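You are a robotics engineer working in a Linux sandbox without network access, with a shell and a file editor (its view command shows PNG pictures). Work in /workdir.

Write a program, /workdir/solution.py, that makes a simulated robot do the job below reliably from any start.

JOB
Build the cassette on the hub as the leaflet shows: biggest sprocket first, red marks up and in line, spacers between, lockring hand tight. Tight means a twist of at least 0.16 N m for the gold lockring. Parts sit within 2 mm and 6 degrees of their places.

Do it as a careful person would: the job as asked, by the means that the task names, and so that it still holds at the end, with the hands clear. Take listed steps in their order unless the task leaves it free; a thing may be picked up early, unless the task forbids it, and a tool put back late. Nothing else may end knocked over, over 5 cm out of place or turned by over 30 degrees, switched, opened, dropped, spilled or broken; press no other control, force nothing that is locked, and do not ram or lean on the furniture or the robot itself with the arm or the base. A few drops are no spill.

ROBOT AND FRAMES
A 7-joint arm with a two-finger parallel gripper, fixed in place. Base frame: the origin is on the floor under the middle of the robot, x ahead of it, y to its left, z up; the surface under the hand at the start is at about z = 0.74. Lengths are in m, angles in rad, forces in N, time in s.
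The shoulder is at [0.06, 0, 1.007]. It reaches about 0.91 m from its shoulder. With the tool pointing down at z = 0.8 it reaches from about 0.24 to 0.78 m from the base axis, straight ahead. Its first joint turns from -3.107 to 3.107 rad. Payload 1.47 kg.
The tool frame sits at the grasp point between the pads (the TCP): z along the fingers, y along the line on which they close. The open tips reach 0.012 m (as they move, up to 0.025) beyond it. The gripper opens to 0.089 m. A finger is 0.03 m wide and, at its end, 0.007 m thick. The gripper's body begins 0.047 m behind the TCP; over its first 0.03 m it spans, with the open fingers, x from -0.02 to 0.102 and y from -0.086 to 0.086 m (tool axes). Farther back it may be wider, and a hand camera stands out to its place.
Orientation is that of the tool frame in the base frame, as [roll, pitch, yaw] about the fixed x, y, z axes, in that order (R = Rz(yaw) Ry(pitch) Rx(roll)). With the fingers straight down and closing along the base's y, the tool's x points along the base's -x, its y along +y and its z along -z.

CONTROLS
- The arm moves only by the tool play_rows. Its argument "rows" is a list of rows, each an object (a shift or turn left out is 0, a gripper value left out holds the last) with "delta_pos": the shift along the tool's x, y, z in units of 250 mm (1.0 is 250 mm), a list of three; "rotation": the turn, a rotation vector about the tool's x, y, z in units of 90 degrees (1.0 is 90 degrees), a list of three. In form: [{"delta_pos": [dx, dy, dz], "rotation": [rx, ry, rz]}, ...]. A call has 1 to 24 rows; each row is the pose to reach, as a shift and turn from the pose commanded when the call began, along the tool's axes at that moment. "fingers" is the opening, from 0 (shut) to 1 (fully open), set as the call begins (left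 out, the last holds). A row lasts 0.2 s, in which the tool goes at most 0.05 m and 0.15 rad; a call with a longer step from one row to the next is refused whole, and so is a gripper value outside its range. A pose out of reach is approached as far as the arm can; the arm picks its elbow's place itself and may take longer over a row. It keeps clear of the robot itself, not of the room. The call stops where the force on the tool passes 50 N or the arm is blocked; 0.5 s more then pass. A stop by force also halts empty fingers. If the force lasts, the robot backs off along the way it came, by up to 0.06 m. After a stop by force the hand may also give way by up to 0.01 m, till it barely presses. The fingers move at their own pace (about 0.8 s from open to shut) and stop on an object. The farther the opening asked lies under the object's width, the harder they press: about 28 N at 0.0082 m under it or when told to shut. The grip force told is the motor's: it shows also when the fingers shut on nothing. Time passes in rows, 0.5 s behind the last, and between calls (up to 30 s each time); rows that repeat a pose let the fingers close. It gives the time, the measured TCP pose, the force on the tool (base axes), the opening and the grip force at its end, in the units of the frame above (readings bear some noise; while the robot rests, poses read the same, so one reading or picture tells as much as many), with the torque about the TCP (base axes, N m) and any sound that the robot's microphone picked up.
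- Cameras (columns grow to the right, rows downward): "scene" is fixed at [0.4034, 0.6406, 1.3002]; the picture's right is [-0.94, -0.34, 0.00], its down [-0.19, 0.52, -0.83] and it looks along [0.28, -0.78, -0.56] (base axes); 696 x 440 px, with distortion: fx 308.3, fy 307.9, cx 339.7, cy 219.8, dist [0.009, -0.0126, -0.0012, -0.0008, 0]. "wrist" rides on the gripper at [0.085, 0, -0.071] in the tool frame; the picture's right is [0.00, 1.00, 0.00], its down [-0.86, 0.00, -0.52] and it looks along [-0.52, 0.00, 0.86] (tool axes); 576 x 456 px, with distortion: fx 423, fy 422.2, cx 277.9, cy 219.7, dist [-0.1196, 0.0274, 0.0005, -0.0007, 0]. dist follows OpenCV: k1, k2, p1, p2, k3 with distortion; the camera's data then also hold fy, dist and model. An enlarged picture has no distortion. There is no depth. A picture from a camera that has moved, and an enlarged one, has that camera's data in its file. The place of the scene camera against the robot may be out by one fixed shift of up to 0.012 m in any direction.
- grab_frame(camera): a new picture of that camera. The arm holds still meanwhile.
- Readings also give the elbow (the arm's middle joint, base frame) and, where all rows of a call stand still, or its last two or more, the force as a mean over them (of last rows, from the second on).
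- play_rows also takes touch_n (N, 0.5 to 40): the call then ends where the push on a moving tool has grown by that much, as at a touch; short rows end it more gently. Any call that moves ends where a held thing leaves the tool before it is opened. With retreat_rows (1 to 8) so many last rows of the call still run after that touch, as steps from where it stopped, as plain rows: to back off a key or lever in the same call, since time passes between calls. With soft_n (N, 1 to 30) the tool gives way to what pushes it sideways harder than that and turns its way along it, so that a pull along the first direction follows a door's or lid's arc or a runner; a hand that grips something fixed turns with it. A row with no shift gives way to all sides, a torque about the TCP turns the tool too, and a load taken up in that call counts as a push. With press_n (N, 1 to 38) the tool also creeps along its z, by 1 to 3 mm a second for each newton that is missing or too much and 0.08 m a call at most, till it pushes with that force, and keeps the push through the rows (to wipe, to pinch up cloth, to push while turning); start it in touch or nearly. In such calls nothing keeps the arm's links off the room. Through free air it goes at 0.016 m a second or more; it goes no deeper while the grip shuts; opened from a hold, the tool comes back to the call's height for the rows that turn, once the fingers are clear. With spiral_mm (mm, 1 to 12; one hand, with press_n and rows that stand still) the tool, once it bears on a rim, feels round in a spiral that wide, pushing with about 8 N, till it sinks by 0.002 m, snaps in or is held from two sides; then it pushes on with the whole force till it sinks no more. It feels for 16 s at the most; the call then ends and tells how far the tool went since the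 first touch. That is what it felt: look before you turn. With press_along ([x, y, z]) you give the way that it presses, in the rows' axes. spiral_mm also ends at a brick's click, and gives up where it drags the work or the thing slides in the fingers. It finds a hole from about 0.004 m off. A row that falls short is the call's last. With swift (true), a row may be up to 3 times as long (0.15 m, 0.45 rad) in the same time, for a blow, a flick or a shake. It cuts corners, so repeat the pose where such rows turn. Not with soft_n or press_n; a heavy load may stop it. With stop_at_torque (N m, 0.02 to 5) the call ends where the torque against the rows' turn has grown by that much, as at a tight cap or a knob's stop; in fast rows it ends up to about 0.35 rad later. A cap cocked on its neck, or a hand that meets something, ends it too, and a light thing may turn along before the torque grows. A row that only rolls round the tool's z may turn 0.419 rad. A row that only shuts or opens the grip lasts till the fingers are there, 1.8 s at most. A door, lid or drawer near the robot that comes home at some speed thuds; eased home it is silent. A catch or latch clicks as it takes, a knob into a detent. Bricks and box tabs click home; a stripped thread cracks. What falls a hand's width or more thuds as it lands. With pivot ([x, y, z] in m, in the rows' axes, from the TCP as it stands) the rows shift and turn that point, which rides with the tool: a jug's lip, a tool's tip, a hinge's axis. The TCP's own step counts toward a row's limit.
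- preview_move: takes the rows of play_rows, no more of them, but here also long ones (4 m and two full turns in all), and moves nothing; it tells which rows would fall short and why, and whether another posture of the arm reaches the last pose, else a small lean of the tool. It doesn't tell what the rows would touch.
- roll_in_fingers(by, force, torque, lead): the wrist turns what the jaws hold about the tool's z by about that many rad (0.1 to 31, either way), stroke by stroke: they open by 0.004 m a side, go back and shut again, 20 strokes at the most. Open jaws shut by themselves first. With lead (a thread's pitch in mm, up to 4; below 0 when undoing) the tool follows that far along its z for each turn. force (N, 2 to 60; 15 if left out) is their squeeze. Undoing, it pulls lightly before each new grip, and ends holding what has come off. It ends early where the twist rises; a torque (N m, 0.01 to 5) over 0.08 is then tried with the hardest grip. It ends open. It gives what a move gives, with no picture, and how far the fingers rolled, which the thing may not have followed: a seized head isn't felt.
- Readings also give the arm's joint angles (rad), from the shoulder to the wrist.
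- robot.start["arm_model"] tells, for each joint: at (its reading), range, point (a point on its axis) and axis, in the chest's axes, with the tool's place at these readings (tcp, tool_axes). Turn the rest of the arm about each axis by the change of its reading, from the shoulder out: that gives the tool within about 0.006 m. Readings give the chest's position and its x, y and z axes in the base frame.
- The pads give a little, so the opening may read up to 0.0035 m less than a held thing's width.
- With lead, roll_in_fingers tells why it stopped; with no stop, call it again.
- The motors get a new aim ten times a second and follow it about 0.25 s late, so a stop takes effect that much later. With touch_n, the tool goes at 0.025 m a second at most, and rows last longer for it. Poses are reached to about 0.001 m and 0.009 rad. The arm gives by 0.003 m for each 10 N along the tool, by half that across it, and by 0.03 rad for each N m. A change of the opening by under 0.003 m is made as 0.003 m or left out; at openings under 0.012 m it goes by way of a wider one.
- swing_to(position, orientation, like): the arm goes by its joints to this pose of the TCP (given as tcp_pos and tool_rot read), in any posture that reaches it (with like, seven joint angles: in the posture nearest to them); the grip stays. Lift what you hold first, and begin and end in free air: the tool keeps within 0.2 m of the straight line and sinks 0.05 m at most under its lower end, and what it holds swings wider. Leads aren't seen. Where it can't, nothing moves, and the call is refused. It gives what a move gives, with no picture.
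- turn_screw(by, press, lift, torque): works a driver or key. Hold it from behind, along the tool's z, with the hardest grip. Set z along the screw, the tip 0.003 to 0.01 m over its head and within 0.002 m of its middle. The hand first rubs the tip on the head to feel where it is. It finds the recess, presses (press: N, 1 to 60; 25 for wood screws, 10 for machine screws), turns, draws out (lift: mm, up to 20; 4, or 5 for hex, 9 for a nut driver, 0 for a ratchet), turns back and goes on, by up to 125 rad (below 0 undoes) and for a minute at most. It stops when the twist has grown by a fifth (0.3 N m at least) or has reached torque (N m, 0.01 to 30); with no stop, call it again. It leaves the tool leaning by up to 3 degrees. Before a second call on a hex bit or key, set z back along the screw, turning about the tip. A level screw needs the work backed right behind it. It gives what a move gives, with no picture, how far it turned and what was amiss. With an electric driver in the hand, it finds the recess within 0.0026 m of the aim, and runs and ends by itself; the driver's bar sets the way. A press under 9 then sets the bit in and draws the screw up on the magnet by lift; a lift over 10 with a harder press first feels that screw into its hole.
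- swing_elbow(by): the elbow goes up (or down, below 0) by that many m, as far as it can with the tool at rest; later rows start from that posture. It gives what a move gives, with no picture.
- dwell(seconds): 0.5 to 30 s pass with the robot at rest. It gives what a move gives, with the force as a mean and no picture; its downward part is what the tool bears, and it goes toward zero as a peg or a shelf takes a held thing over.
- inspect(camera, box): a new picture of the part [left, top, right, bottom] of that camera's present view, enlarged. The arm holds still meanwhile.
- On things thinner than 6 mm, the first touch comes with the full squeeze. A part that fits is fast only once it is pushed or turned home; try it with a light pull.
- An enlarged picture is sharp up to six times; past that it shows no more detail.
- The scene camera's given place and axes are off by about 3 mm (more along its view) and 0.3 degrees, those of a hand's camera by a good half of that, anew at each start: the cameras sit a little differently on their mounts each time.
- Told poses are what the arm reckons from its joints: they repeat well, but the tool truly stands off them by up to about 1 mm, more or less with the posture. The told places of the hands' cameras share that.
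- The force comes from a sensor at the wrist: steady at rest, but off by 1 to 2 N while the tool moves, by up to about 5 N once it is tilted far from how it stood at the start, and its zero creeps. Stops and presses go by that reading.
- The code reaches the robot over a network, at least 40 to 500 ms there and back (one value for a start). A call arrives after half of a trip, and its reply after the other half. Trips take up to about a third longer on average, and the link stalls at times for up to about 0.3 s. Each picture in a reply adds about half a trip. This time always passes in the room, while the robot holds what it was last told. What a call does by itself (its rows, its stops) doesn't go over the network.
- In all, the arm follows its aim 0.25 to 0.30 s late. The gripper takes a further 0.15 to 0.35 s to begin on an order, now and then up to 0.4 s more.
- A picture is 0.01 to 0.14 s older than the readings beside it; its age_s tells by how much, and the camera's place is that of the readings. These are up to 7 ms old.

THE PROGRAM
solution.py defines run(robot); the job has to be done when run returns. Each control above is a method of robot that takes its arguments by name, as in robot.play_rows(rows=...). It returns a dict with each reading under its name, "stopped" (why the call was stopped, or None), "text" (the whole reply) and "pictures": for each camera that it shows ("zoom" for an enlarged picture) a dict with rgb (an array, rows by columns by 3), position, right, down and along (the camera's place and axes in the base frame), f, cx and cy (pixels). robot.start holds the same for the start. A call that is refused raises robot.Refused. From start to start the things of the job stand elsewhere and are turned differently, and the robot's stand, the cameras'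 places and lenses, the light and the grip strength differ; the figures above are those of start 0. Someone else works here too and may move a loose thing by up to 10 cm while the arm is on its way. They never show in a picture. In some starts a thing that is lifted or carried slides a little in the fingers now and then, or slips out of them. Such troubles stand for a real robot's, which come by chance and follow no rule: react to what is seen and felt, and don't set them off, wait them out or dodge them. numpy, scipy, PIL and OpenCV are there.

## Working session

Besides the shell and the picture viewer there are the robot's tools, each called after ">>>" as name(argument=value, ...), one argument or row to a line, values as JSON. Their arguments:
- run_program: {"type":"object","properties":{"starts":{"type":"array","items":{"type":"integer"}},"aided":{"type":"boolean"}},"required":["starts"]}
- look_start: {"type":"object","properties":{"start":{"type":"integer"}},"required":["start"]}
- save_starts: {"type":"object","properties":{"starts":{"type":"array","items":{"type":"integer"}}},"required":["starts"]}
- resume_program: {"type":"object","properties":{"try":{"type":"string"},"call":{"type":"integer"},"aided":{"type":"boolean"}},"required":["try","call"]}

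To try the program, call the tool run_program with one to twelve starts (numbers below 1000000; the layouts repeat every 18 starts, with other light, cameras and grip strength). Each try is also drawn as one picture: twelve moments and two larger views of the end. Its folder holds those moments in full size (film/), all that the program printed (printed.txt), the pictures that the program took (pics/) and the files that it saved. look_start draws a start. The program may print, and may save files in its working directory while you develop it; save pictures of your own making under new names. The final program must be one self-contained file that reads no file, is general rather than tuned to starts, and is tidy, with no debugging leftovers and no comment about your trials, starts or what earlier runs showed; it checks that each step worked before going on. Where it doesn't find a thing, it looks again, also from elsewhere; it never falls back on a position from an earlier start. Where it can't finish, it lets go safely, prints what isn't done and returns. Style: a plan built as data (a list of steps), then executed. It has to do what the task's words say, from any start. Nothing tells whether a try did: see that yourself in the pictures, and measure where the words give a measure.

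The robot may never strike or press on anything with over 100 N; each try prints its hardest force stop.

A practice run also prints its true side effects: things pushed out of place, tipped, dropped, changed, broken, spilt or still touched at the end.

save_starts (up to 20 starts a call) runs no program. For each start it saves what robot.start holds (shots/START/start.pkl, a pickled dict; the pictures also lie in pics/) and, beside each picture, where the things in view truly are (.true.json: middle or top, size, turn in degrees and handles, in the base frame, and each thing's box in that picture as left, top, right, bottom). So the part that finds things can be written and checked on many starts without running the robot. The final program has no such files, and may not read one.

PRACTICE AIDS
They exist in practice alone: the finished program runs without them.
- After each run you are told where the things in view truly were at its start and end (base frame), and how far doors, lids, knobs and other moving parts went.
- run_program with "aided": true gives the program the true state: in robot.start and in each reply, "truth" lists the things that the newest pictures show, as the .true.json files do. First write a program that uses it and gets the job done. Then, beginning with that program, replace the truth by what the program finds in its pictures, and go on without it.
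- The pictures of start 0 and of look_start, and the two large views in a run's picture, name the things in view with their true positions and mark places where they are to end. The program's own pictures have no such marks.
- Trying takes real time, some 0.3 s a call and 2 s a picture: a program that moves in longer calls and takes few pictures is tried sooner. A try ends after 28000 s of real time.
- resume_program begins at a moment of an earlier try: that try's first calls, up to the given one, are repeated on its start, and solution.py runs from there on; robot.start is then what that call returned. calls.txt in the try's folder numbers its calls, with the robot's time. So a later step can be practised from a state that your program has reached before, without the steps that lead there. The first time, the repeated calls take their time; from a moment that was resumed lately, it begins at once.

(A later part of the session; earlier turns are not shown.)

View /tmp/m.png

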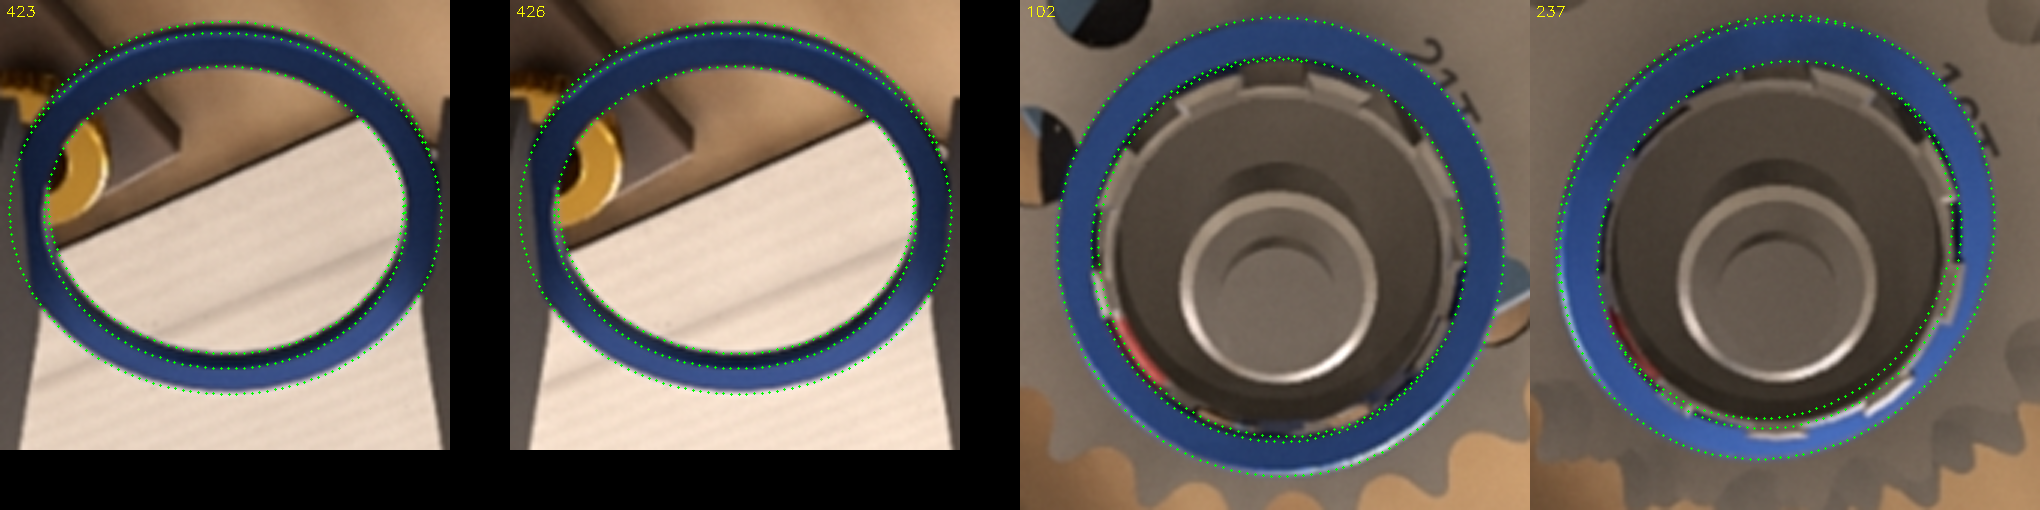

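```bash
cd /workdir/my/src; wc -l *.py; cat ../build.sh; cat a_geometry.py dbg.py b_shapes.py
```

```text
  146 a_geometry.py
  165 b_shapes.py
  260 c_vision.py
  135 d_arm.py
   14 dbg.py
  448 e_job.py
   31 x1.py
   17 x2.py
   49 x3.py
 1265 total
#!/bin/bash
cd /workdir/my/src; cat a_geometry.py dbg.py b_shapes.py c_vision.py d_arm.py e_job.py $@ > /workdir/solution.py; python3 -m py_compile /workdir/solution.py && echo built
"""Builds the cassette on the hub: sprockets from big to small, spacers between, then the lockring."""
from dataclasses import dataclass

import cv2
import numpy as np
from scipy.spatial.transform import Rotation

MM = 0.001
UP = np.array([0.0, 0.0, 1.0])

SHOULDER = np.array([0.06, 0.0, 1.007])
LONGEST_STRETCH = 0.63
WRIST_LIMIT = 2.6
TRAVEL_HEIGHT = 0.912
ARM_GIVE = 0.3 * MM                         # per newton
LEANS = np.radians([0, 10, 16, 22, 27])
CAMERA_PLACE = np.array([0.0849, 0.0002, -0.0707])
CAMERA_AXES = np.array([[0.0, 1.0, 0.0], [-0.856, 0.0, -0.517], [-0.517, 0.0, 0.856]])

BENCH_HEIGHT = 0.739
BOARD_HEIGHT = 0.748
CHAIN_PITCH = 12.7 * MM
SPACER_RADII = (17.5 * MM, 20.9 * MM)
SPACER_THICKNESS = 2.36 * MM
LOCKRING_RADII = (11.7 * MM, 20.0 * MM)
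FLANGE_RADIUS = 29 * MM
FLANGE_DEPTH = 35.2 * MM
THREAD_LEAD = 1.06 * MM / (2 * np.pi)       # per radian
THREAD_START = 14.5 * MM                    # the lockring's top over the hub's rim where its thread catches
THREAD_END = 8.0 * MM                       # and where it is home
HAND_TIGHT = 0.28                           # N m

ATTEMPTS = 5
WIGGLES = [(5, 0.4 * MM, 0.026), (8, 0.9 * MM, 0.04), (12, 1.4 * MM, 0.05)]      # push, sway, turn


# ---------------------------------------------------------------- geometry

def wrap(angle):
    return (angle + np.pi) % (2 * np.pi) - np.pi


def unit(v):
    return v / np.maximum(np.linalg.norm(v, axis=-1, keepdims=True), 1e-12)


def turn_z(angle):
    return Rotation.from_euler("z", angle).as_matrix()


def turn_y(angle):
    return Rotation.from_euler("y", angle).as_matrix()


def pointing_down(heading, lean=0.0):
    """Tool axes with the fingers down, their tips leaning toward the camera's side."""
    return turn_z(heading) @ turn_y(lean) @ np.diag([-1.0, 1.0, -1.0])


def azimuth(point):
    return np.arctan2(point[1] - SHOULDER[1], point[0] - SHOULDER[0])


def wrist_angle(point, heading):
    """About what the last joint reads with the tool pointing down at this point."""
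    return wrap(azimuth(point) - heading - np.pi)


def heading_for(point, wrist):
    return azimuth(point) - wrist - np.pi


def stretch(tool):
    """How far from the shoulder the wrist's centre has to be for this tool pose."""
    along = tool.R[:, 2]
    flange = tool.p - 0.247 * along - SHOULDER
    return float(np.linalg.norm(flange - 0.076 * unit(flange - (flange @ along) * along)))


def strain(tool):
    """Zero for a tool pose that the arm reaches with ease; grows quickly beyond that."""
    wrist = wrist_angle(tool.p, tool.heading)
    return 2000 * max(stretch(tool) - LONGEST_STRETCH, 0) + 200 * max(abs(wrist) - WRIST_LIMIT, 0)


def level_distance(a, b):
    return float(np.linalg.norm(a[:2] - b[:2]))


def ring_points(radius, z=0.0, count=36):
    angles = np.linspace(0, 2 * np.pi, count, endpoint=False)
    return np.c_[radius * np.cos(angles), radius * np.sin(angles), np.full(count, z)]


class Pose:
    """A rigid placement: position p and axes R."""

    def __init__(self, p=(0.0, 0.0, 0.0), R=None):
        self.p = np.array(p, float)
        self.R = np.eye(3) if R is None else np.array(R, float)

    def __matmul__(self, other):
        return Pose(self.p + self.R @ other.p, self.R @ other.R)

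    def inverse(self):
        return Pose(-self.R.T @ self.p, self.R.T)

    def apply(self, points):
        return points @ self.R.T + self.p

    def nudged(self, step):
        """Shifted by step[:3] and turned about its own origin by the rotation vector step[3:]."""
        return Pose(self.p + step[:3], Rotation.from_rotvec(step[3:]).as_matrix() @ self.R)

    def offset_from(self, other):
        return np.r_[self.p - other.p, Rotation.from_matrix(self.R @ other.R.T).as_rotvec()]

    def raised(self, height):
        return Pose(self.p + height * UP, self.R)

    def at_height(self, z):
        return self.raised(z - self.p[2])

    def spun(self, angle):
        return Pose(self.p, self.R @ turn_z(angle))

    @property
    def yaw(self):
        return np.arctan2(self.R[1, 0], self.R[0, 0])

    @property
    def heading(self):
        """The yaw of a tool that points down."""
        return wrap(self.yaw + np.pi)

    @property
    def lean(self):
        """The lean of a tool that points down."""
        return np.arcsin(self.R[2, 0])

    @property
    def tilt(self):
        return np.arccos(np.clip(self.R[2, 2], -1.0, 1.0))


NOMINAL_MOUNT = Pose(CAMERA_PLACE, unit(CAMERA_AXES).T)


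import pickle  # DBG
np.set_printoptions(suppress=True, precision=2, linewidth=200)  # DBG
LOG = open("log.txt", "w")  # DBG
def log(*a): print(*a, file=LOG, flush=True)  # DBG
def fmt(P): return f"{P.p*1000} yaw {np.degrees(P.yaw):.1f} tilt {np.degrees(P.R[:2,2])}"  # DBG
def dbg_note(s):  # DBG
    known = ('clock','tcp_pos','tool_rot','force:','torque','gripper_width','grasp_force','joint angles','elbow','joints allow','chest')  # DBG
    ex = [x for x in s.reply['text'].split('\n') if not x.startswith(known)]  # DBG
    if ex and s.reply is not s.robot.start: log('   note:', [x[:200] for x in ex])  # DBG
def show(s, tag):  # DBG
    l = s.reply  # DBG
    log(' ', tag, 't', l['clock'], 'p', s.tool.p*1000, 'err', s.tool.offset_from(s.aim)*1000, 'F', l['force'], 'T', l['torque'], 'w', l['gripper_width'], 'g', l['grasp_force'], 'q', np.array(l['joint angles'])[[2,6]])  # DBG


# ---------------------------------------------------------------- shapes of the parts

class Outline:
    """Edge samples of a thing in its own frame.

    `faces` is, for an edge that shows from one side only, the direction of that side, else zero.
    """

    def __init__(self, points, tangents, faces=None):
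        self.points, self.tangents = points, tangents
        self.faces = np.zeros_like(points) if faces is None else faces

    def __add__(self, other):
        return Outline(np.vstack([self.points, other.points]), np.vstack([self.tangents, other.tangents]),
                       np.vstack([self.faces, other.faces]))

    def seen_from(self, side):
        """The same edges, showing only to eyes on their right (side 1) or left (side -1)."""
        return Outline(self.points, self.tangents, side * np.cross(self.tangents, UP))

    def lowered(self, depth):
        return Outline(self.points - depth * UP, self.tangents, self.faces)

    def in_view(self, view, pose):
        """The edge samples that the view can show, with their pixels and edge normals there."""
        points = pose.apply(self.points)
        pixels = view.project(points)
        along = unit(view.project(points + 1e-5 * self.tangents @ pose.R.T) - pixels)
        facing = ((self.faces @ pose.R.T) * unit(view.camera.p - points)).sum(axis=1)
        keep = view.contains(pixels) & ((facing > 0.05) | ~self.faces.any(axis=1))
        return self.points[keep], pixels[keep], np.c_[along[:, 1], -along[:, 0]][keep]


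def path_outline(corners, spacing):
    """Evenly spaced samples along a polyline."""
    steps = np.diff(corners, axis=0)
    ends = np.cumsum(np.linalg.norm(steps, axis=1))
    count = max(int(round(ends[-1] / spacing)), 1)
    at = (np.arange(count) + 0.5) * ends[-1] / count
    index = np.searchsorted(ends, at)
    tangents = unit(steps[index])
    return Outline(corners[index + 1] - tangents * (ends[index] - at)[:, None], tangents)


def polar_outline(angles, radii, z, spacing):
    return path_outline(np.c_[radii * np.cos(angles), radii * np.sin(angles), np.full(len(angles), z)], spacing)


def circle_outline(radius, z=0.0, spacing=0.8 * MM):
    return polar_outline(np.linspace(0, 2 * np.pi, 181), radius, z, spacing)


def spline_outline(inner, outer, half_width, marked_half_width, z=0.0):
    """Nine splines: at the inner radius around every 40 degrees, widest at the red mark."""
    degrees = np.arange(0.0, 360.1, 0.2)
    off_middle = abs((degrees + 20) % 40 - 20)
    limit = np.where(abs(wrap(np.radians(degrees))) < np.radians(20), marked_half_width, half_width)
    return polar_outline(np.radians(degrees), np.where(off_middle < limit, inner, outer), z, 0.55 * MM)


def finger_outline():
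    """Straight silhouette edges of the fully open fingers, in the tool frame."""
    lines = [((-11, 44.4, 11.0), (12, 44.4, 11.0)), ((-14.5, 44.4, 7), (-14.5, 44.4, -16)),
             ((16, 47.5, 9.3), (16, 50.5, 9.3)), ((16, 51.1, 8), (16, 51.1, -2)),
             ((16, 51.9, -7), (16, 51.9, -18))]
    pieces = [path_outline(np.array(line) * [1, side, 1] * MM, 0.7 * MM) for line in lines for side in (-1, 1)]
    return sum(pieces[1:], pieces[0])


def tip_reach(opening):
    """How far the finger tips stand beyond the TCP at this opening."""
    return np.sqrt((54.7 * MM) ** 2 - (opening / 2 - 9.4 * MM) ** 2) - 29.4 * MM


def hand_points(opening):
    """Points on the underside of the fingers, their links and the camera, in the tool frame."""
    finger = [(0, 0), (0, 7), (10, 7), (20, 7.5), (30, 8), (40, 18), (50, 32), (59, 41), (90, 41), (15, 0), (30, 0)]
    points = [(x * MM, side * (opening / 2 + out * MM), tip_reach(opening) - up * MM)
              for up, out in finger for x in (-15, -7, 0, 7, 15) for side in (-1, 1)]
    body = [(x, -47) for x in (-20, 20, 40, 60, 80, 102)] + [(102, -70), (102, -95), (-40, -80), (-45, -120)]
    return np.array(points + [(x * MM, y * MM, z * MM) for x, z in body for y in range(-60, 61, 10)])


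def clearance(points, posts):
    """The least distance from the points to upright posts, given as rows of x, y, top height and radius."""
    aside = np.linalg.norm(points[:, None, :2] - posts[:, :2], axis=2) - posts[:, 3]
    return float(np.maximum(aside, points[:, None, 2] - posts[:, 2]).min())


@dataclass(frozen=True, eq=False)
class Part:
    """A kind of part. Its origin is the middle of its top face; x points to its red mark, if any."""

    name: str
    outline: Outline        # all its edges, for measuring
    template: Outline       # its plainest edges, for searching
    least_score: float      # how well the template has to match
    least_share: float      # how much of the outline has to match
    waits_at: float         # height of its top as it is laid out
    thickness: float = 0.0
    width: float = 0.0      # what the gripper reads on it
    bite: float = 0.0       # how far the finger tips reach below its top
    teeth: int = 0

    def contact(self, place, heading):
        """How far off its middle, along the heading, the jaws meet the part: they close on the nearest teeth."""
        if not self.teeth:
            return 0.0
        return -self.width / 2 * np.sin(wrap(self.teeth * (place.yaw - heading - np.pi / 2)) / self.teeth)

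    def grip(self, place, heading, lean):
        """The tool pose that holds the part where it lies. A leaning hand grips near its low corner."""
        axes, leaning = pointing_down(heading, lean), min(lean / 0.35, 1.0)
        bite = self.bite - (0.7 * MM if lean else 0.0)
        spot = place.p + leaning * self.contact(place, heading) * turn_z(heading)[:, 0] - bite * UP
        return Pose(spot - axes @ [-11 * MM * leaning, 0.0, tip_reach(self.width)], axes)

    def overhang(self, held):
        """How far the fingers' lowest corner stands below the part's top, given its pose in the tool frame."""
        corners = [(x, y * self.width / 2, tip_reach(self.width)) for x in (-15 * MM, 15 * MM) for y in (-1, 1)]
        return -held.inverse().apply(np.array(corners))[:, 2].min()


def sprocket(teeth):
    pitch_radius = CHAIN_PITCH / 2 / np.sin(np.pi / teeth)
    angles = np.linspace(0, 2 * np.pi, 100 * teeth + 1)
    phase = abs((angles * teeth / (2 * np.pi) + 0.5) % 1 - 0.5)
    height = np.interp(phase, [0, 0.062, 0.11, 0.158, 0.2, 0.24, 0.3, 0.39, 0.5],
                       [2.0, 1.97, 1.18, 0.09, -1.09, -2.01, -2.92, -3.62, -3.86]) * MM
    rim = polar_outline(angles, pitch_radius + height, 0.0, 1.0 * MM)
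    bore = spline_outline(16.26 * MM, 17.45 * MM, 8.1, 13.3)
    return Part(f"{teeth}-tooth sprocket", rim + bore, rim, 0.66, 0.6, 0.7765, thickness=1.8 * MM,
                width=2 * pitch_radius + 1.7 * MM, bite=3.6 * MM, teeth=teeth)


def spacer():
    inner, outer = (circle_outline(r) for r in SPACER_RADII)
    walls = inner.lowered(SPACER_THICKNESS).seen_from(-1) + outer.lowered(SPACER_THICKNESS).seen_from(1)
    return Part("spacer", inner + outer + walls, inner + outer, 0.66, 0.5, 0.771, thickness=SPACER_THICKNESS,
                width=41.3 * MM, bite=3.4 * MM)


def lockring():
    inner, outer = LOCKRING_RADII
    chamfer = 0.65 * MM
    edges = (circle_outline(inner, -chamfer) + circle_outline(inner + chamfer)
             + circle_outline(outer, -chamfer) + circle_outline(outer - chamfer))
    return Part("lockring", edges, circle_outline(inner + 0.2 * MM) + circle_outline(outer), 0.7, 0.5, 0.7595,
                thickness=12 * MM, width=39.1 * MM, bite=4.6 * MM)


def hub():
    """Its origin is the middle of the freehub's rim; the axle stands out above it."""
    edges = (circle_outline(5 * MM, 12 * MM) + circle_outline(7.5 * MM, 8 * MM) + circle_outline(8.5 * MM, 7 * MM)
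             + circle_outline(15.07 * MM) + spline_outline(15.52 * MM, 16.32 * MM, 12.5, 17.4)
             + spline_outline(16.02 * MM, 17.25 * MM, 9.8, 14.8, -0.9 * MM))
    template = (circle_outline(5 * MM, 12 * MM, 0.4 * MM) + circle_outline(8.5 * MM, 7 * MM, 0.7 * MM)
                + circle_outline(15.1 * MM, 0.0, 1.2 * MM) + circle_outline(FLANGE_RADIUS, -FLANGE_DEPTH, 1.5 * MM))
    return Part("hub", edges, template, 0.42, 0.4, 0.857)


SPROCKETS = [sprocket(teeth) for teeth in (21, 19, 17, 16, 15, 14, 13, 12, 11)]
SPACER, LOCKRING, HUB = spacer(), lockring(), hub()
```

```bash
cd /workdir/my/src; cat c_vision.py
```

```text
# ---------------------------------------------------------------- seeing

def sample(image, pixels):
    """Bilinear values of an image at an array of (column, row) places of shape (m, n, 2)."""
    pixels = pixels.astype(np.float32)
    return cv2.remap(image, pixels[..., 0], pixels[..., 1], cv2.INTER_LINEAR, borderMode=cv2.BORDER_REPLICATE)


def edge_directions(image):
    """Doubled-angle edge directions: of about unit length on edges and zero elsewhere."""
    gx, gy = (cv2.Sobel(image, cv2.CV_32F, *order) / 8 for order in ((1, 0), (0, 1)))
    weight = 1 / ((gx * gx + gy * gy).sum(axis=2) + 25)
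    return np.dstack([(gx * gx - gy * gy).sum(axis=2) * weight, 2 * (gx * gy).sum(axis=2) * weight])


class View:
    """A hand-camera picture, placed in the base frame through the calibrated mount."""

    def __init__(self, picture, mount):
        self.rgb = picture["rgb"]
        axes = np.array([picture["right"], picture["down"], picture["along"]], float).T
        told = Pose(picture["position"], Rotation.from_matrix(axes).as_matrix())
        self.tool = told @ NOMINAL_MOUNT.inverse()
        self.camera = self.tool @ mount
        self.focal = np.array([picture["f"], picture.get("fy", picture["f"])], float)
        self.centre = np.array([picture["cx"], picture["cy"]], float)
        self.dist = np.array(picture.get("dist", np.zeros(5)), float)
        self.size = np.array(self.rgb.shape[1::-1])
        self._smooth, self._directions = {}, {}

    def project(self, points):
        local = (points - self.camera.p) @ self.camera.R
        xy = local[..., :2] / np.maximum(local[..., 2:], 1e-3)
        k1, k2, p1, p2, k3 = self.dist
        x, y = xy[..., 0], xy[..., 1]
        r2 = np.minimum(x * x + y * y, 1.5)
        gain = 1 + r2 * (k1 + r2 * (k2 + r2 * k3))
        xy = np.stack([x * gain + 2 * p1 * x * y + p2 * (r2 + 2 * x * x),
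                       y * gain + 2 * p2 * x * y + p1 * (r2 + 2 * y * y)], axis=-1)
        return xy * self.focal + self.centre

    def contains(self, pixels, margin=2):
        return ((pixels >= margin) & (pixels <= self.size - 1 - margin)).all(axis=-1)

    def pixels_per_metre(self, point):
        return self.focal[0] / max((point - self.camera.p) @ self.camera.R[:, 2], 0.02)

    def middle_at(self, z):
        """Where the camera's axis meets the level plane at height z."""
        along = self.camera.R[:, 2]
        return self.camera.p + along * (z - self.camera.p[2]) / along[2]

    def smooth(self, sigma):
        """The picture blurred, on a scale that evens out contrast between dark and bright."""
        sigma = round(sigma, 1)
        if sigma not in self._smooth:
            self._smooth[sigma] = cv2.GaussianBlur(np.sqrt(self.rgb.astype(np.float32) + 20) * 20, (0, 0), sigma)
        return self._smooth[sigma]

    def agreement(self, outline, pose, sigma=1.2):
        """How well the picture's edges run along an outline: up to 1."""
        if sigma not in self._directions:
            self._directions[sigma] = edge_directions(self.smooth(sigma) * max(sigma, 1.0))
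        _, pixels, normals = outline.in_view(self, pose)
        if len(pixels) < 20:
            return 0.0
        doubled = np.c_[normals[:, 0] ** 2 - normals[:, 1] ** 2, 2 * normals[:, 0] * normals[:, 1]]
        return float((sample(self._directions[sigma], pixels[None])[0] * doubled).sum(axis=1).mean())

    def colours(self, points):
        """Shares of red, green and blue at base-frame points, as three rows."""
        rgb = sample(self.rgb, self.project(points)[None])[0].astype(float) + 5
        return (rgb / rgb.sum(axis=1, keepdims=True)).T

    def redness(self, points):
        red, green, blue = self.colours(points)
        return red - 2 * green + blue


class EdgeMap:
    """A view's edges as they would lie on planes parallel to a frame's xy plane, for template search."""

    CELL = 1.0 * MM

    def __init__(self, view, frame, half_span):
        self.view, self.frame = view, frame
        self.steps = np.arange(-half_span, half_span, self.CELL)
        self._fields = {}

    def field(self, rise):
        key = round(rise / MM)
        if key not in self._fields:
            x, y = np.meshgrid(self.steps, self.steps)
            pixels = self.view.project(self.frame.apply(np.dstack([x, y, np.full_like(x, rise)])))
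            blur = max(0.5 * self.CELL * self.view.pixels_per_metre(self.frame.raised(rise).p), 0.5)
            flat = cv2.GaussianBlur(sample(self.view.smooth(blur), pixels), (0, 0), 0.7)
            self._fields[key] = edge_directions(flat) * self.view.contains(pixels)[..., None]
        return self._fields[key]

    def match(self, outline, rise, yaw):
        """For each cell, how well the outline fits with its origin there."""
        points = outline.points @ turn_z(yaw).T
        doubled = 2 * (np.arctan2(outline.tangents[:, 1], outline.tangents[:, 0]) + yaw) + np.pi
        votes = np.c_[np.cos(doubled), np.sin(doubled)] / len(points)
        half = int(abs(points[:, :2]).max() / self.CELL) + 2
        cells = np.round(points[:, :2] / self.CELL).astype(int) + half
        levels = np.round(points[:, 2] / (3 * MM))
        total = 0.0
        for level in np.unique(levels):
            on = levels == level
            kernel = np.zeros((2 * half + 1, 2 * half + 1, 2), np.float32)
            np.add.at(kernel, (cells[on, 1], cells[on, 0]), votes[on])
            field = cv2.copyMakeBorder(self.field(rise + points[on, 2].mean()), *[half] * 4, cv2.BORDER_CONSTANT)
            total = total + cv2.matchTemplate(field, kernel, cv2.TM_CCORR)
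        return total

    def detect(self, part, rise=0.0, lenience=0.0):
        """(score, pose) of all that looks like the part with its top this far over the frame's plane."""
        yaws = np.arange(8) * np.pi / 4 / part.teeth if part.teeth else [0.0]
        scores = np.array([self.match(part.template, rise, yaw) for yaw in yaws])
        best, found = scores.max(axis=0), []
        for _ in range(24):
            row, column = np.unravel_index(best.argmax(), best.shape)
            if best[row, column] < part.least_score - lenience:
                break
            pose = self.frame @ Pose([*self.steps[[column, row]], rise], turn_z(yaws[scores[:, row, column].argmax()]))
            if has_colour_of(part, self.view, pose):
                found.append((float(best[row, column]), turned_to_mark(part, self.view, pose)[0]))
            cv2.circle(best, (int(column), int(row)), 12, 0.0, -1)
        return found


def has_colour_of(part, view, pose):
    """Spacers are blue, the lockring is golden and the hub stands on a blue plate."""
    if part is SPACER:
        red, _, blue = view.colours(pose.apply(ring_points(np.mean(SPACER_RADII))))
        return np.median(blue - red) > 0.05
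    if part is LOCKRING:
        return np.median(view.redness(pose.apply(ring_points(np.mean(LOCKRING_RADII))))) < -0.055
    if part is HUB:
        red, _, blue = view.colours(pose.at_height(BENCH_HEIGHT + 5 * MM).apply(ring_points(35 * MM)))
        return np.mean(blue - red > 0.04) > 0.3
    return True


def turned_to_mark(part, view, pose):
    """The pose spun so that x points to the red mark, and whether that mark shows clearly."""
    if part is HUB:
        turns = np.radians(np.arange(0, 360, 4))
        mark = np.c_[np.full(6, 16.2), np.zeros(6), np.linspace(-30, -8, 6)] * MM
    elif part.teeth:
        turns = np.arange(part.teeth) * 2 * np.pi / part.teeth
        mark = np.c_[np.linspace(17.2, min(20.5, part.width / MM / 2 - 4.6), 6), np.zeros((6, 2))] * MM
    else:
        return pose, True
    red = np.array([view.redness(pose.spun(turn).apply(mark)).mean() for turn in turns])
    if part is HUB:
        red *= [pose.spun(turn).R[:, 0] @ (view.camera.p - pose.p) > 16 * MM for turn in turns]
        red = (np.roll(red, 2) + np.roll(red, 1) + red + np.roll(red, -1) + np.roll(red, -2)) / 5
    return pose.spun(turns[red.argmax()]), red.max() - np.median(red) > 0.08


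def nearest_edges(view, pixels, normals, reach):
    """For each pixel, the signed distance along its normal to the best edge, and that edge's strength."""
    step = max(0.5, reach / 12)
    offsets = np.arange(-np.ceil(reach / step) - 2, np.ceil(reach / step) + 3) * step
    profile = sample(view.smooth(max(0.8, reach / 5)), pixels[:, None] + offsets[:, None] * normals[:, None])
    slope = np.linalg.norm(profile[:, 2:] - profile[:, :-2], axis=2) / (2 * step) * max(1.0, reach / 4)
    before, middle, after = slope[:, :-2], slope[:, 1:-1], slope[:, 2:]
    offsets = offsets[2:-2]
    merit = np.sqrt(middle) * np.exp(-(offsets / reach) ** 2) * ((middle >= before) & (middle >= after))
    at = np.arange(len(pixels)), merit.argmax(axis=1)
    bend = np.minimum(before[at] - 2 * middle[at] + after[at], -1e-6)
    distance = offsets[at[1]] + step * np.clip((before[at] - after[at]) / (2 * bend), -0.5, 0.5)
    return distance, np.where(merit[at] > 0, middle[at], 0.0)


def fit_outline(views, outline, start, leeway, reaches=(1.0, 0.7, 0.5, 0.35, 0.25, 0.25), prior=None):
    """Pull a pose onto the pictures' edges; returns it with the share of its outline that matches.

    leeway is the expected spread about the prior (three shifts, three turns); reaches are in mm.
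    """
    pose, prior, share = start, prior or start, 0.0
    stiffness = np.diag(1 / np.asarray(leeway, float) ** 2)
    for reach in reaches:
        matches = []
        for view in views:
            points, pixels, normals = outline.in_view(view, pose)
            if len(points) < 20:
                return pose, 0.0
            scale = view.pixels_per_metre(pose.p)
            window = max(reach * MM * scale, 1.5)
            distance, strength = nearest_edges(view, pixels, normals, window)
            matches.append((view, points, pixels + distance[:, None] * normals, normals,
                            np.clip((strength - 1.5) / 2.5, 0, 1), window, scale))
        for _ in range(4):
            hessian, gradient, shares = stiffness.copy(), stiffness @ prior.offset_from(pose), []
            for view, points, edges, normals, trust, window, scale in matches:
                world = pose.apply(points)
                pixels = view.project(world)
                error = ((edges - pixels) * normals).sum(axis=1)
                by_shift = np.stack([((view.project(world + 1e-5 * axis) - pixels) * normals).sum(axis=1) / 1e-5
                                     for axis in np.eye(3)], axis=1)
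                jacobian = np.c_[by_shift, np.cross(world - pose.p, by_shift)]
                weight = trust / (1 + (error / (0.3 * window)) ** 2) ** 2 / window ** 2
                hessian += jacobian.T @ (jacobian * weight[:, None])
                gradient += jacobian.T @ (error * weight)
                shares.append(np.mean(trust * (abs(error) < max(0.13 * MM * scale, 0.7))))
            pose, share = pose.nudged(np.linalg.solve(hessian, gradient)), float(np.mean(shares))
    return pose, share


def measure(view, part, guess, tilt_leeway=0.002, shifts=((0, 0, 0),)):
    """The best fit of a part near a guess, started at each of the shifts (mm), and its matching share."""
    spin = 0.05 if part.teeth or part is HUB else 1e-4
    leeway = [3 * MM] * 3 + [tilt_leeway] * 2 + [spin]
    fits = [fit_outline([view], part.outline, Pose(guess.p + np.array(shift) * MM, guess.R), leeway,
                        reaches=reaches, prior=guess)
            for shift in shifts for reaches in ((0.7, 0.5, 0.35, 0.25, 0.25), (2, 1.5, 1, 0.7, 0.5, 0.35, 0.25, 0.25))]
    return max(fits, key=lambda fit: fit[1])


def along_sight(view, point, distances):
    """Shifts (mm) along the line of sight to a point: where one picture leaves the most doubt."""
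    return [distance * unit(point - view.camera.p) for distance in distances]


def locate(view, part, guess, radius, rises=(-4, 0, 4), tilt_leeway=0.03):
    """The part's pose within a radius of a guess, or None if it doesn't show there.

    It is tried at these rises (mm) over the guess, and at ever greater tilts until it fits well.
    """
    pose, share = measure(view, part, guess, tilt_leeway)
    for tilt, count in ((0.0, 1), (0.17, 6), (0.34, 12)):
        found = []
        for axis in ring_points(tilt, count=count):
            edges = EdgeMap(view, guess.nudged(np.r_[0.0, 0.0, 0.0, axis]), radius + part.width / 2 + 5 * MM)
            found += [entry for rise in rises for entry in edges.detect(part, rise * MM, lenience=0.2)
                      if level_distance(entry[1].p, guess.p) < radius]
        fits = [measure(view, part, start, 0.08 if tilt else tilt_leeway, along_sight(view, start.p, (-1.5, 0, 1.5)))
                for _, start in sorted(found, key=lambda entry: -entry[0])[:4]]
        pose, share = max([(pose, share)] + fits, key=lambda fit: fit[1])
        if share > part.least_share + 0.15:
            break
    pose, marked = turned_to_mark(part, view, pose)
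    log('   locate', part.name, fmt(pose), 'share %.2f' % share, marked, 'shift', (pose.p - guess.p) * 1000, 'level', tilt)  # DBG
    return pose if share > part.least_share and marked else None


def calibrate_mount(pictures):
    """The camera's true mount, from where the fully open fingers show; and how well they match."""
    views = [View(picture, NOMINAL_MOUNT) for picture in pictures]
    for view in views:
        view.camera = NOMINAL_MOUNT
    fits = [fit_outline(views, finger_outline(), Pose(depth * MM * NOMINAL_MOUNT.R[:, 2]), [3 * MM] * 3 + [0.003] * 3,
                        reaches=(3, 2, 1.2, 0.8, 0.5, 0.4, 0.4), prior=Pose()) for depth in (-6, -3, 0, 3, 6)]
    fingers, share = max(fits, key=lambda fit: fit[1])
    return fingers.inverse() @ NOMINAL_MOUNT, share
```

```bash
cd /workdir/my/src; cat d_arm.py
```

```text
# ---------------------------------------------------------------- the arm

class Arm:
    """Moves the tool to poses in the base frame, keeping track of the pose last commanded."""

    def __init__(self, robot):
        self.robot = robot
        self.mount = NOMINAL_MOUNT
        self.note(robot.start)
        self.aim = self.tool

    def note(self, reply):
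        self.tool = Pose(reply["tcp_pos"], Rotation.from_euler("xyz", reply["tool_rot"]).as_matrix())
        self.force, self.torque = np.array(reply["force"]), np.array(reply["torque"])
        self.opening = reply["gripper_width"]
        self.stopped = reply.get("stopped")
        self.reply = reply  # DBG
        dbg_note(self)  # DBG

    def play(self, poses, **options):
        """Runs through the poses, one row each; returns whether the tool got to the last."""
        rows = []
        for pose in poses:
            step = self.aim.inverse() @ pose
            rows.append({"delta_pos": (step.p / 0.25).tolist(),
                         "rotation": (Rotation.from_matrix(step.R).as_rotvec() / (np.pi / 2)).tolist()})
        self.note(self.robot.play_rows(rows=rows, **options))
        miss = self.tool.offset_from(poses[-1])
        on_line = np.linalg.norm(miss[:2]) < 3 * MM and np.linalg.norm(miss[3:]) < 0.03
        arrived = on_line and abs(miss[2]) < 4 * MM and not self.stopped
        if arrived:
            self.aim = poses[-1]
        elif on_line:
            self.aim = poses[-1].at_height(self.tool.p[2])
        else:
            self.aim = self.tool
        if not arrived: log("   not arrived", miss * 1000, self.stopped)  # DBG
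        return arrived

    def follow(self, poses, settle=0, **options):
        poses = poses + poses[-1:] * settle
        return all(self.play(poses[i:i + 24], **options) for i in range(0, len(poses), 24))

    def move(self, *targets, step=0.04, settle=0, **options):
        """Goes straight to each target in turn."""
        poses, start = [], self.aim
        for target in targets:
            poses += straight_path(start, target, step)
            start = target
        return self.follow(poses, settle, **options)

    def travel(self, target):
        """Goes up to the travel height, across with the wrist inside its range, and down to the target."""
        start = self.aim.at_height(max(self.aim.p[2], TRAVEL_HEIGHT))
        end = target.at_height(max(target.p[2], TRAVEL_HEIGHT))
        poses, last = [], self.aim
        for corner in [start, *level_path(start, end), target]:
            poses += straight_path(last, corner, 0.045)
            last = corner
        arrived = self.follow(poses, settle=2)
        if arrived:
            self.catch_up()
        return arrived

    def catch_up(self):
        """At rest in free air, corrects the commanded pose by any miss that isn't mere scatter; tells if it did."""
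        miss = self.tool.offset_from(self.aim)
        off = abs(miss) > [0.55 * MM, 0.55 * MM, 0.7 * MM, 0.008, 0.008, 0.008]
        self.aim = self.aim.nudged(miss * off)
        return off.any()

    def park(self, target, step=0.01):
        """Goes to a pose in free air and corrects until the readings agree with it."""
        for _ in range(3):
            if not self.move(target, step=step, settle=1):
                return False
            if not self.catch_up():
                break
        return True

    def swing(self, target):
        """Goes by the joints to a pose high in free air; returns whether it could."""
        posture = [azimuth(target.p), 0.1, 0.0, 1.8, 0.0, 1.2, wrist_angle(target.p, target.heading)]
        try:
            self.note(self.robot.swing_to(position=target.p.tolist(), like=[float(q) for q in posture],
                                          orientation=Rotation.from_matrix(target.R).as_euler("xyz").tolist()))
        except self.robot.Refused:
            return False
        arrived = np.linalg.norm(self.tool.p - target.p) < 3 * MM
        self.aim = target if arrived else self.tool
        return arrived

    def set_opening(self, opening):
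        self.play([self.aim], fingers=float(np.clip((opening + 1 * MM) / 0.09, 0.0, 1.0)))

    def twist_about(self, point):
        """The torque on the tool about the upright axis through a point."""
        return self.torque[2] + np.cross(self.tool.p - point, self.force)[2]

    def picture(self):
        return self.robot.grab_frame(camera="wrist")["pictures"]["wrist"]

    def look(self):
        return View(self.picture(), self.mount)


def straight_path(start, end, step):
    way = end.offset_from(start)
    count = int(np.ceil(max(np.linalg.norm(way[:3]) / step, np.linalg.norm(way[3:]) / 0.14, 1e-6)))
    return [start.nudged(way * (i + 1) / count) for i in range(count)]


def level_path(start, end):
    """Tool poses along a line, with the wrist angle and the lean changing evenly."""
    first, last = (np.array([*pose.p, wrist_angle(pose.p, pose.heading), pose.lean]) for pose in (start, end))
    turn = abs(last - first)[3:].sum() + abs(wrap(azimuth(end.p) - azimuth(start.p)))
    count = int(np.ceil(max(np.linalg.norm(end.p - start.p) / 0.04, turn / 0.13, 1e-6)))
    return [Pose(at[:3], pointing_down(heading_for(at[:3], at[3]), at[4]))
            for at in np.linspace(first, last, count + 1)[1:]]


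def viewpoint(angle, radius):
    """A tool pose from which the camera surveys the bench at this azimuth and distance from the shoulder."""
    reach = min(radius, 0.56)
    outward = turn_y(-np.arctan2(radius - reach, 0.35))
    place = SHOULDER + reach * turn_z(angle)[:, 0]
    return Pose(place, turn_z(angle) @ outward @ pointing_down(-np.pi / 2, 0.26)).at_height(1.06)


def overhead(camera):
    """The tool pose that puts the camera at this place, looking straight down."""
    axes = pointing_down(heading_for(camera, 0.0), 0.54)
    return Pose(camera - axes @ CAMERA_PLACE, axes)
```

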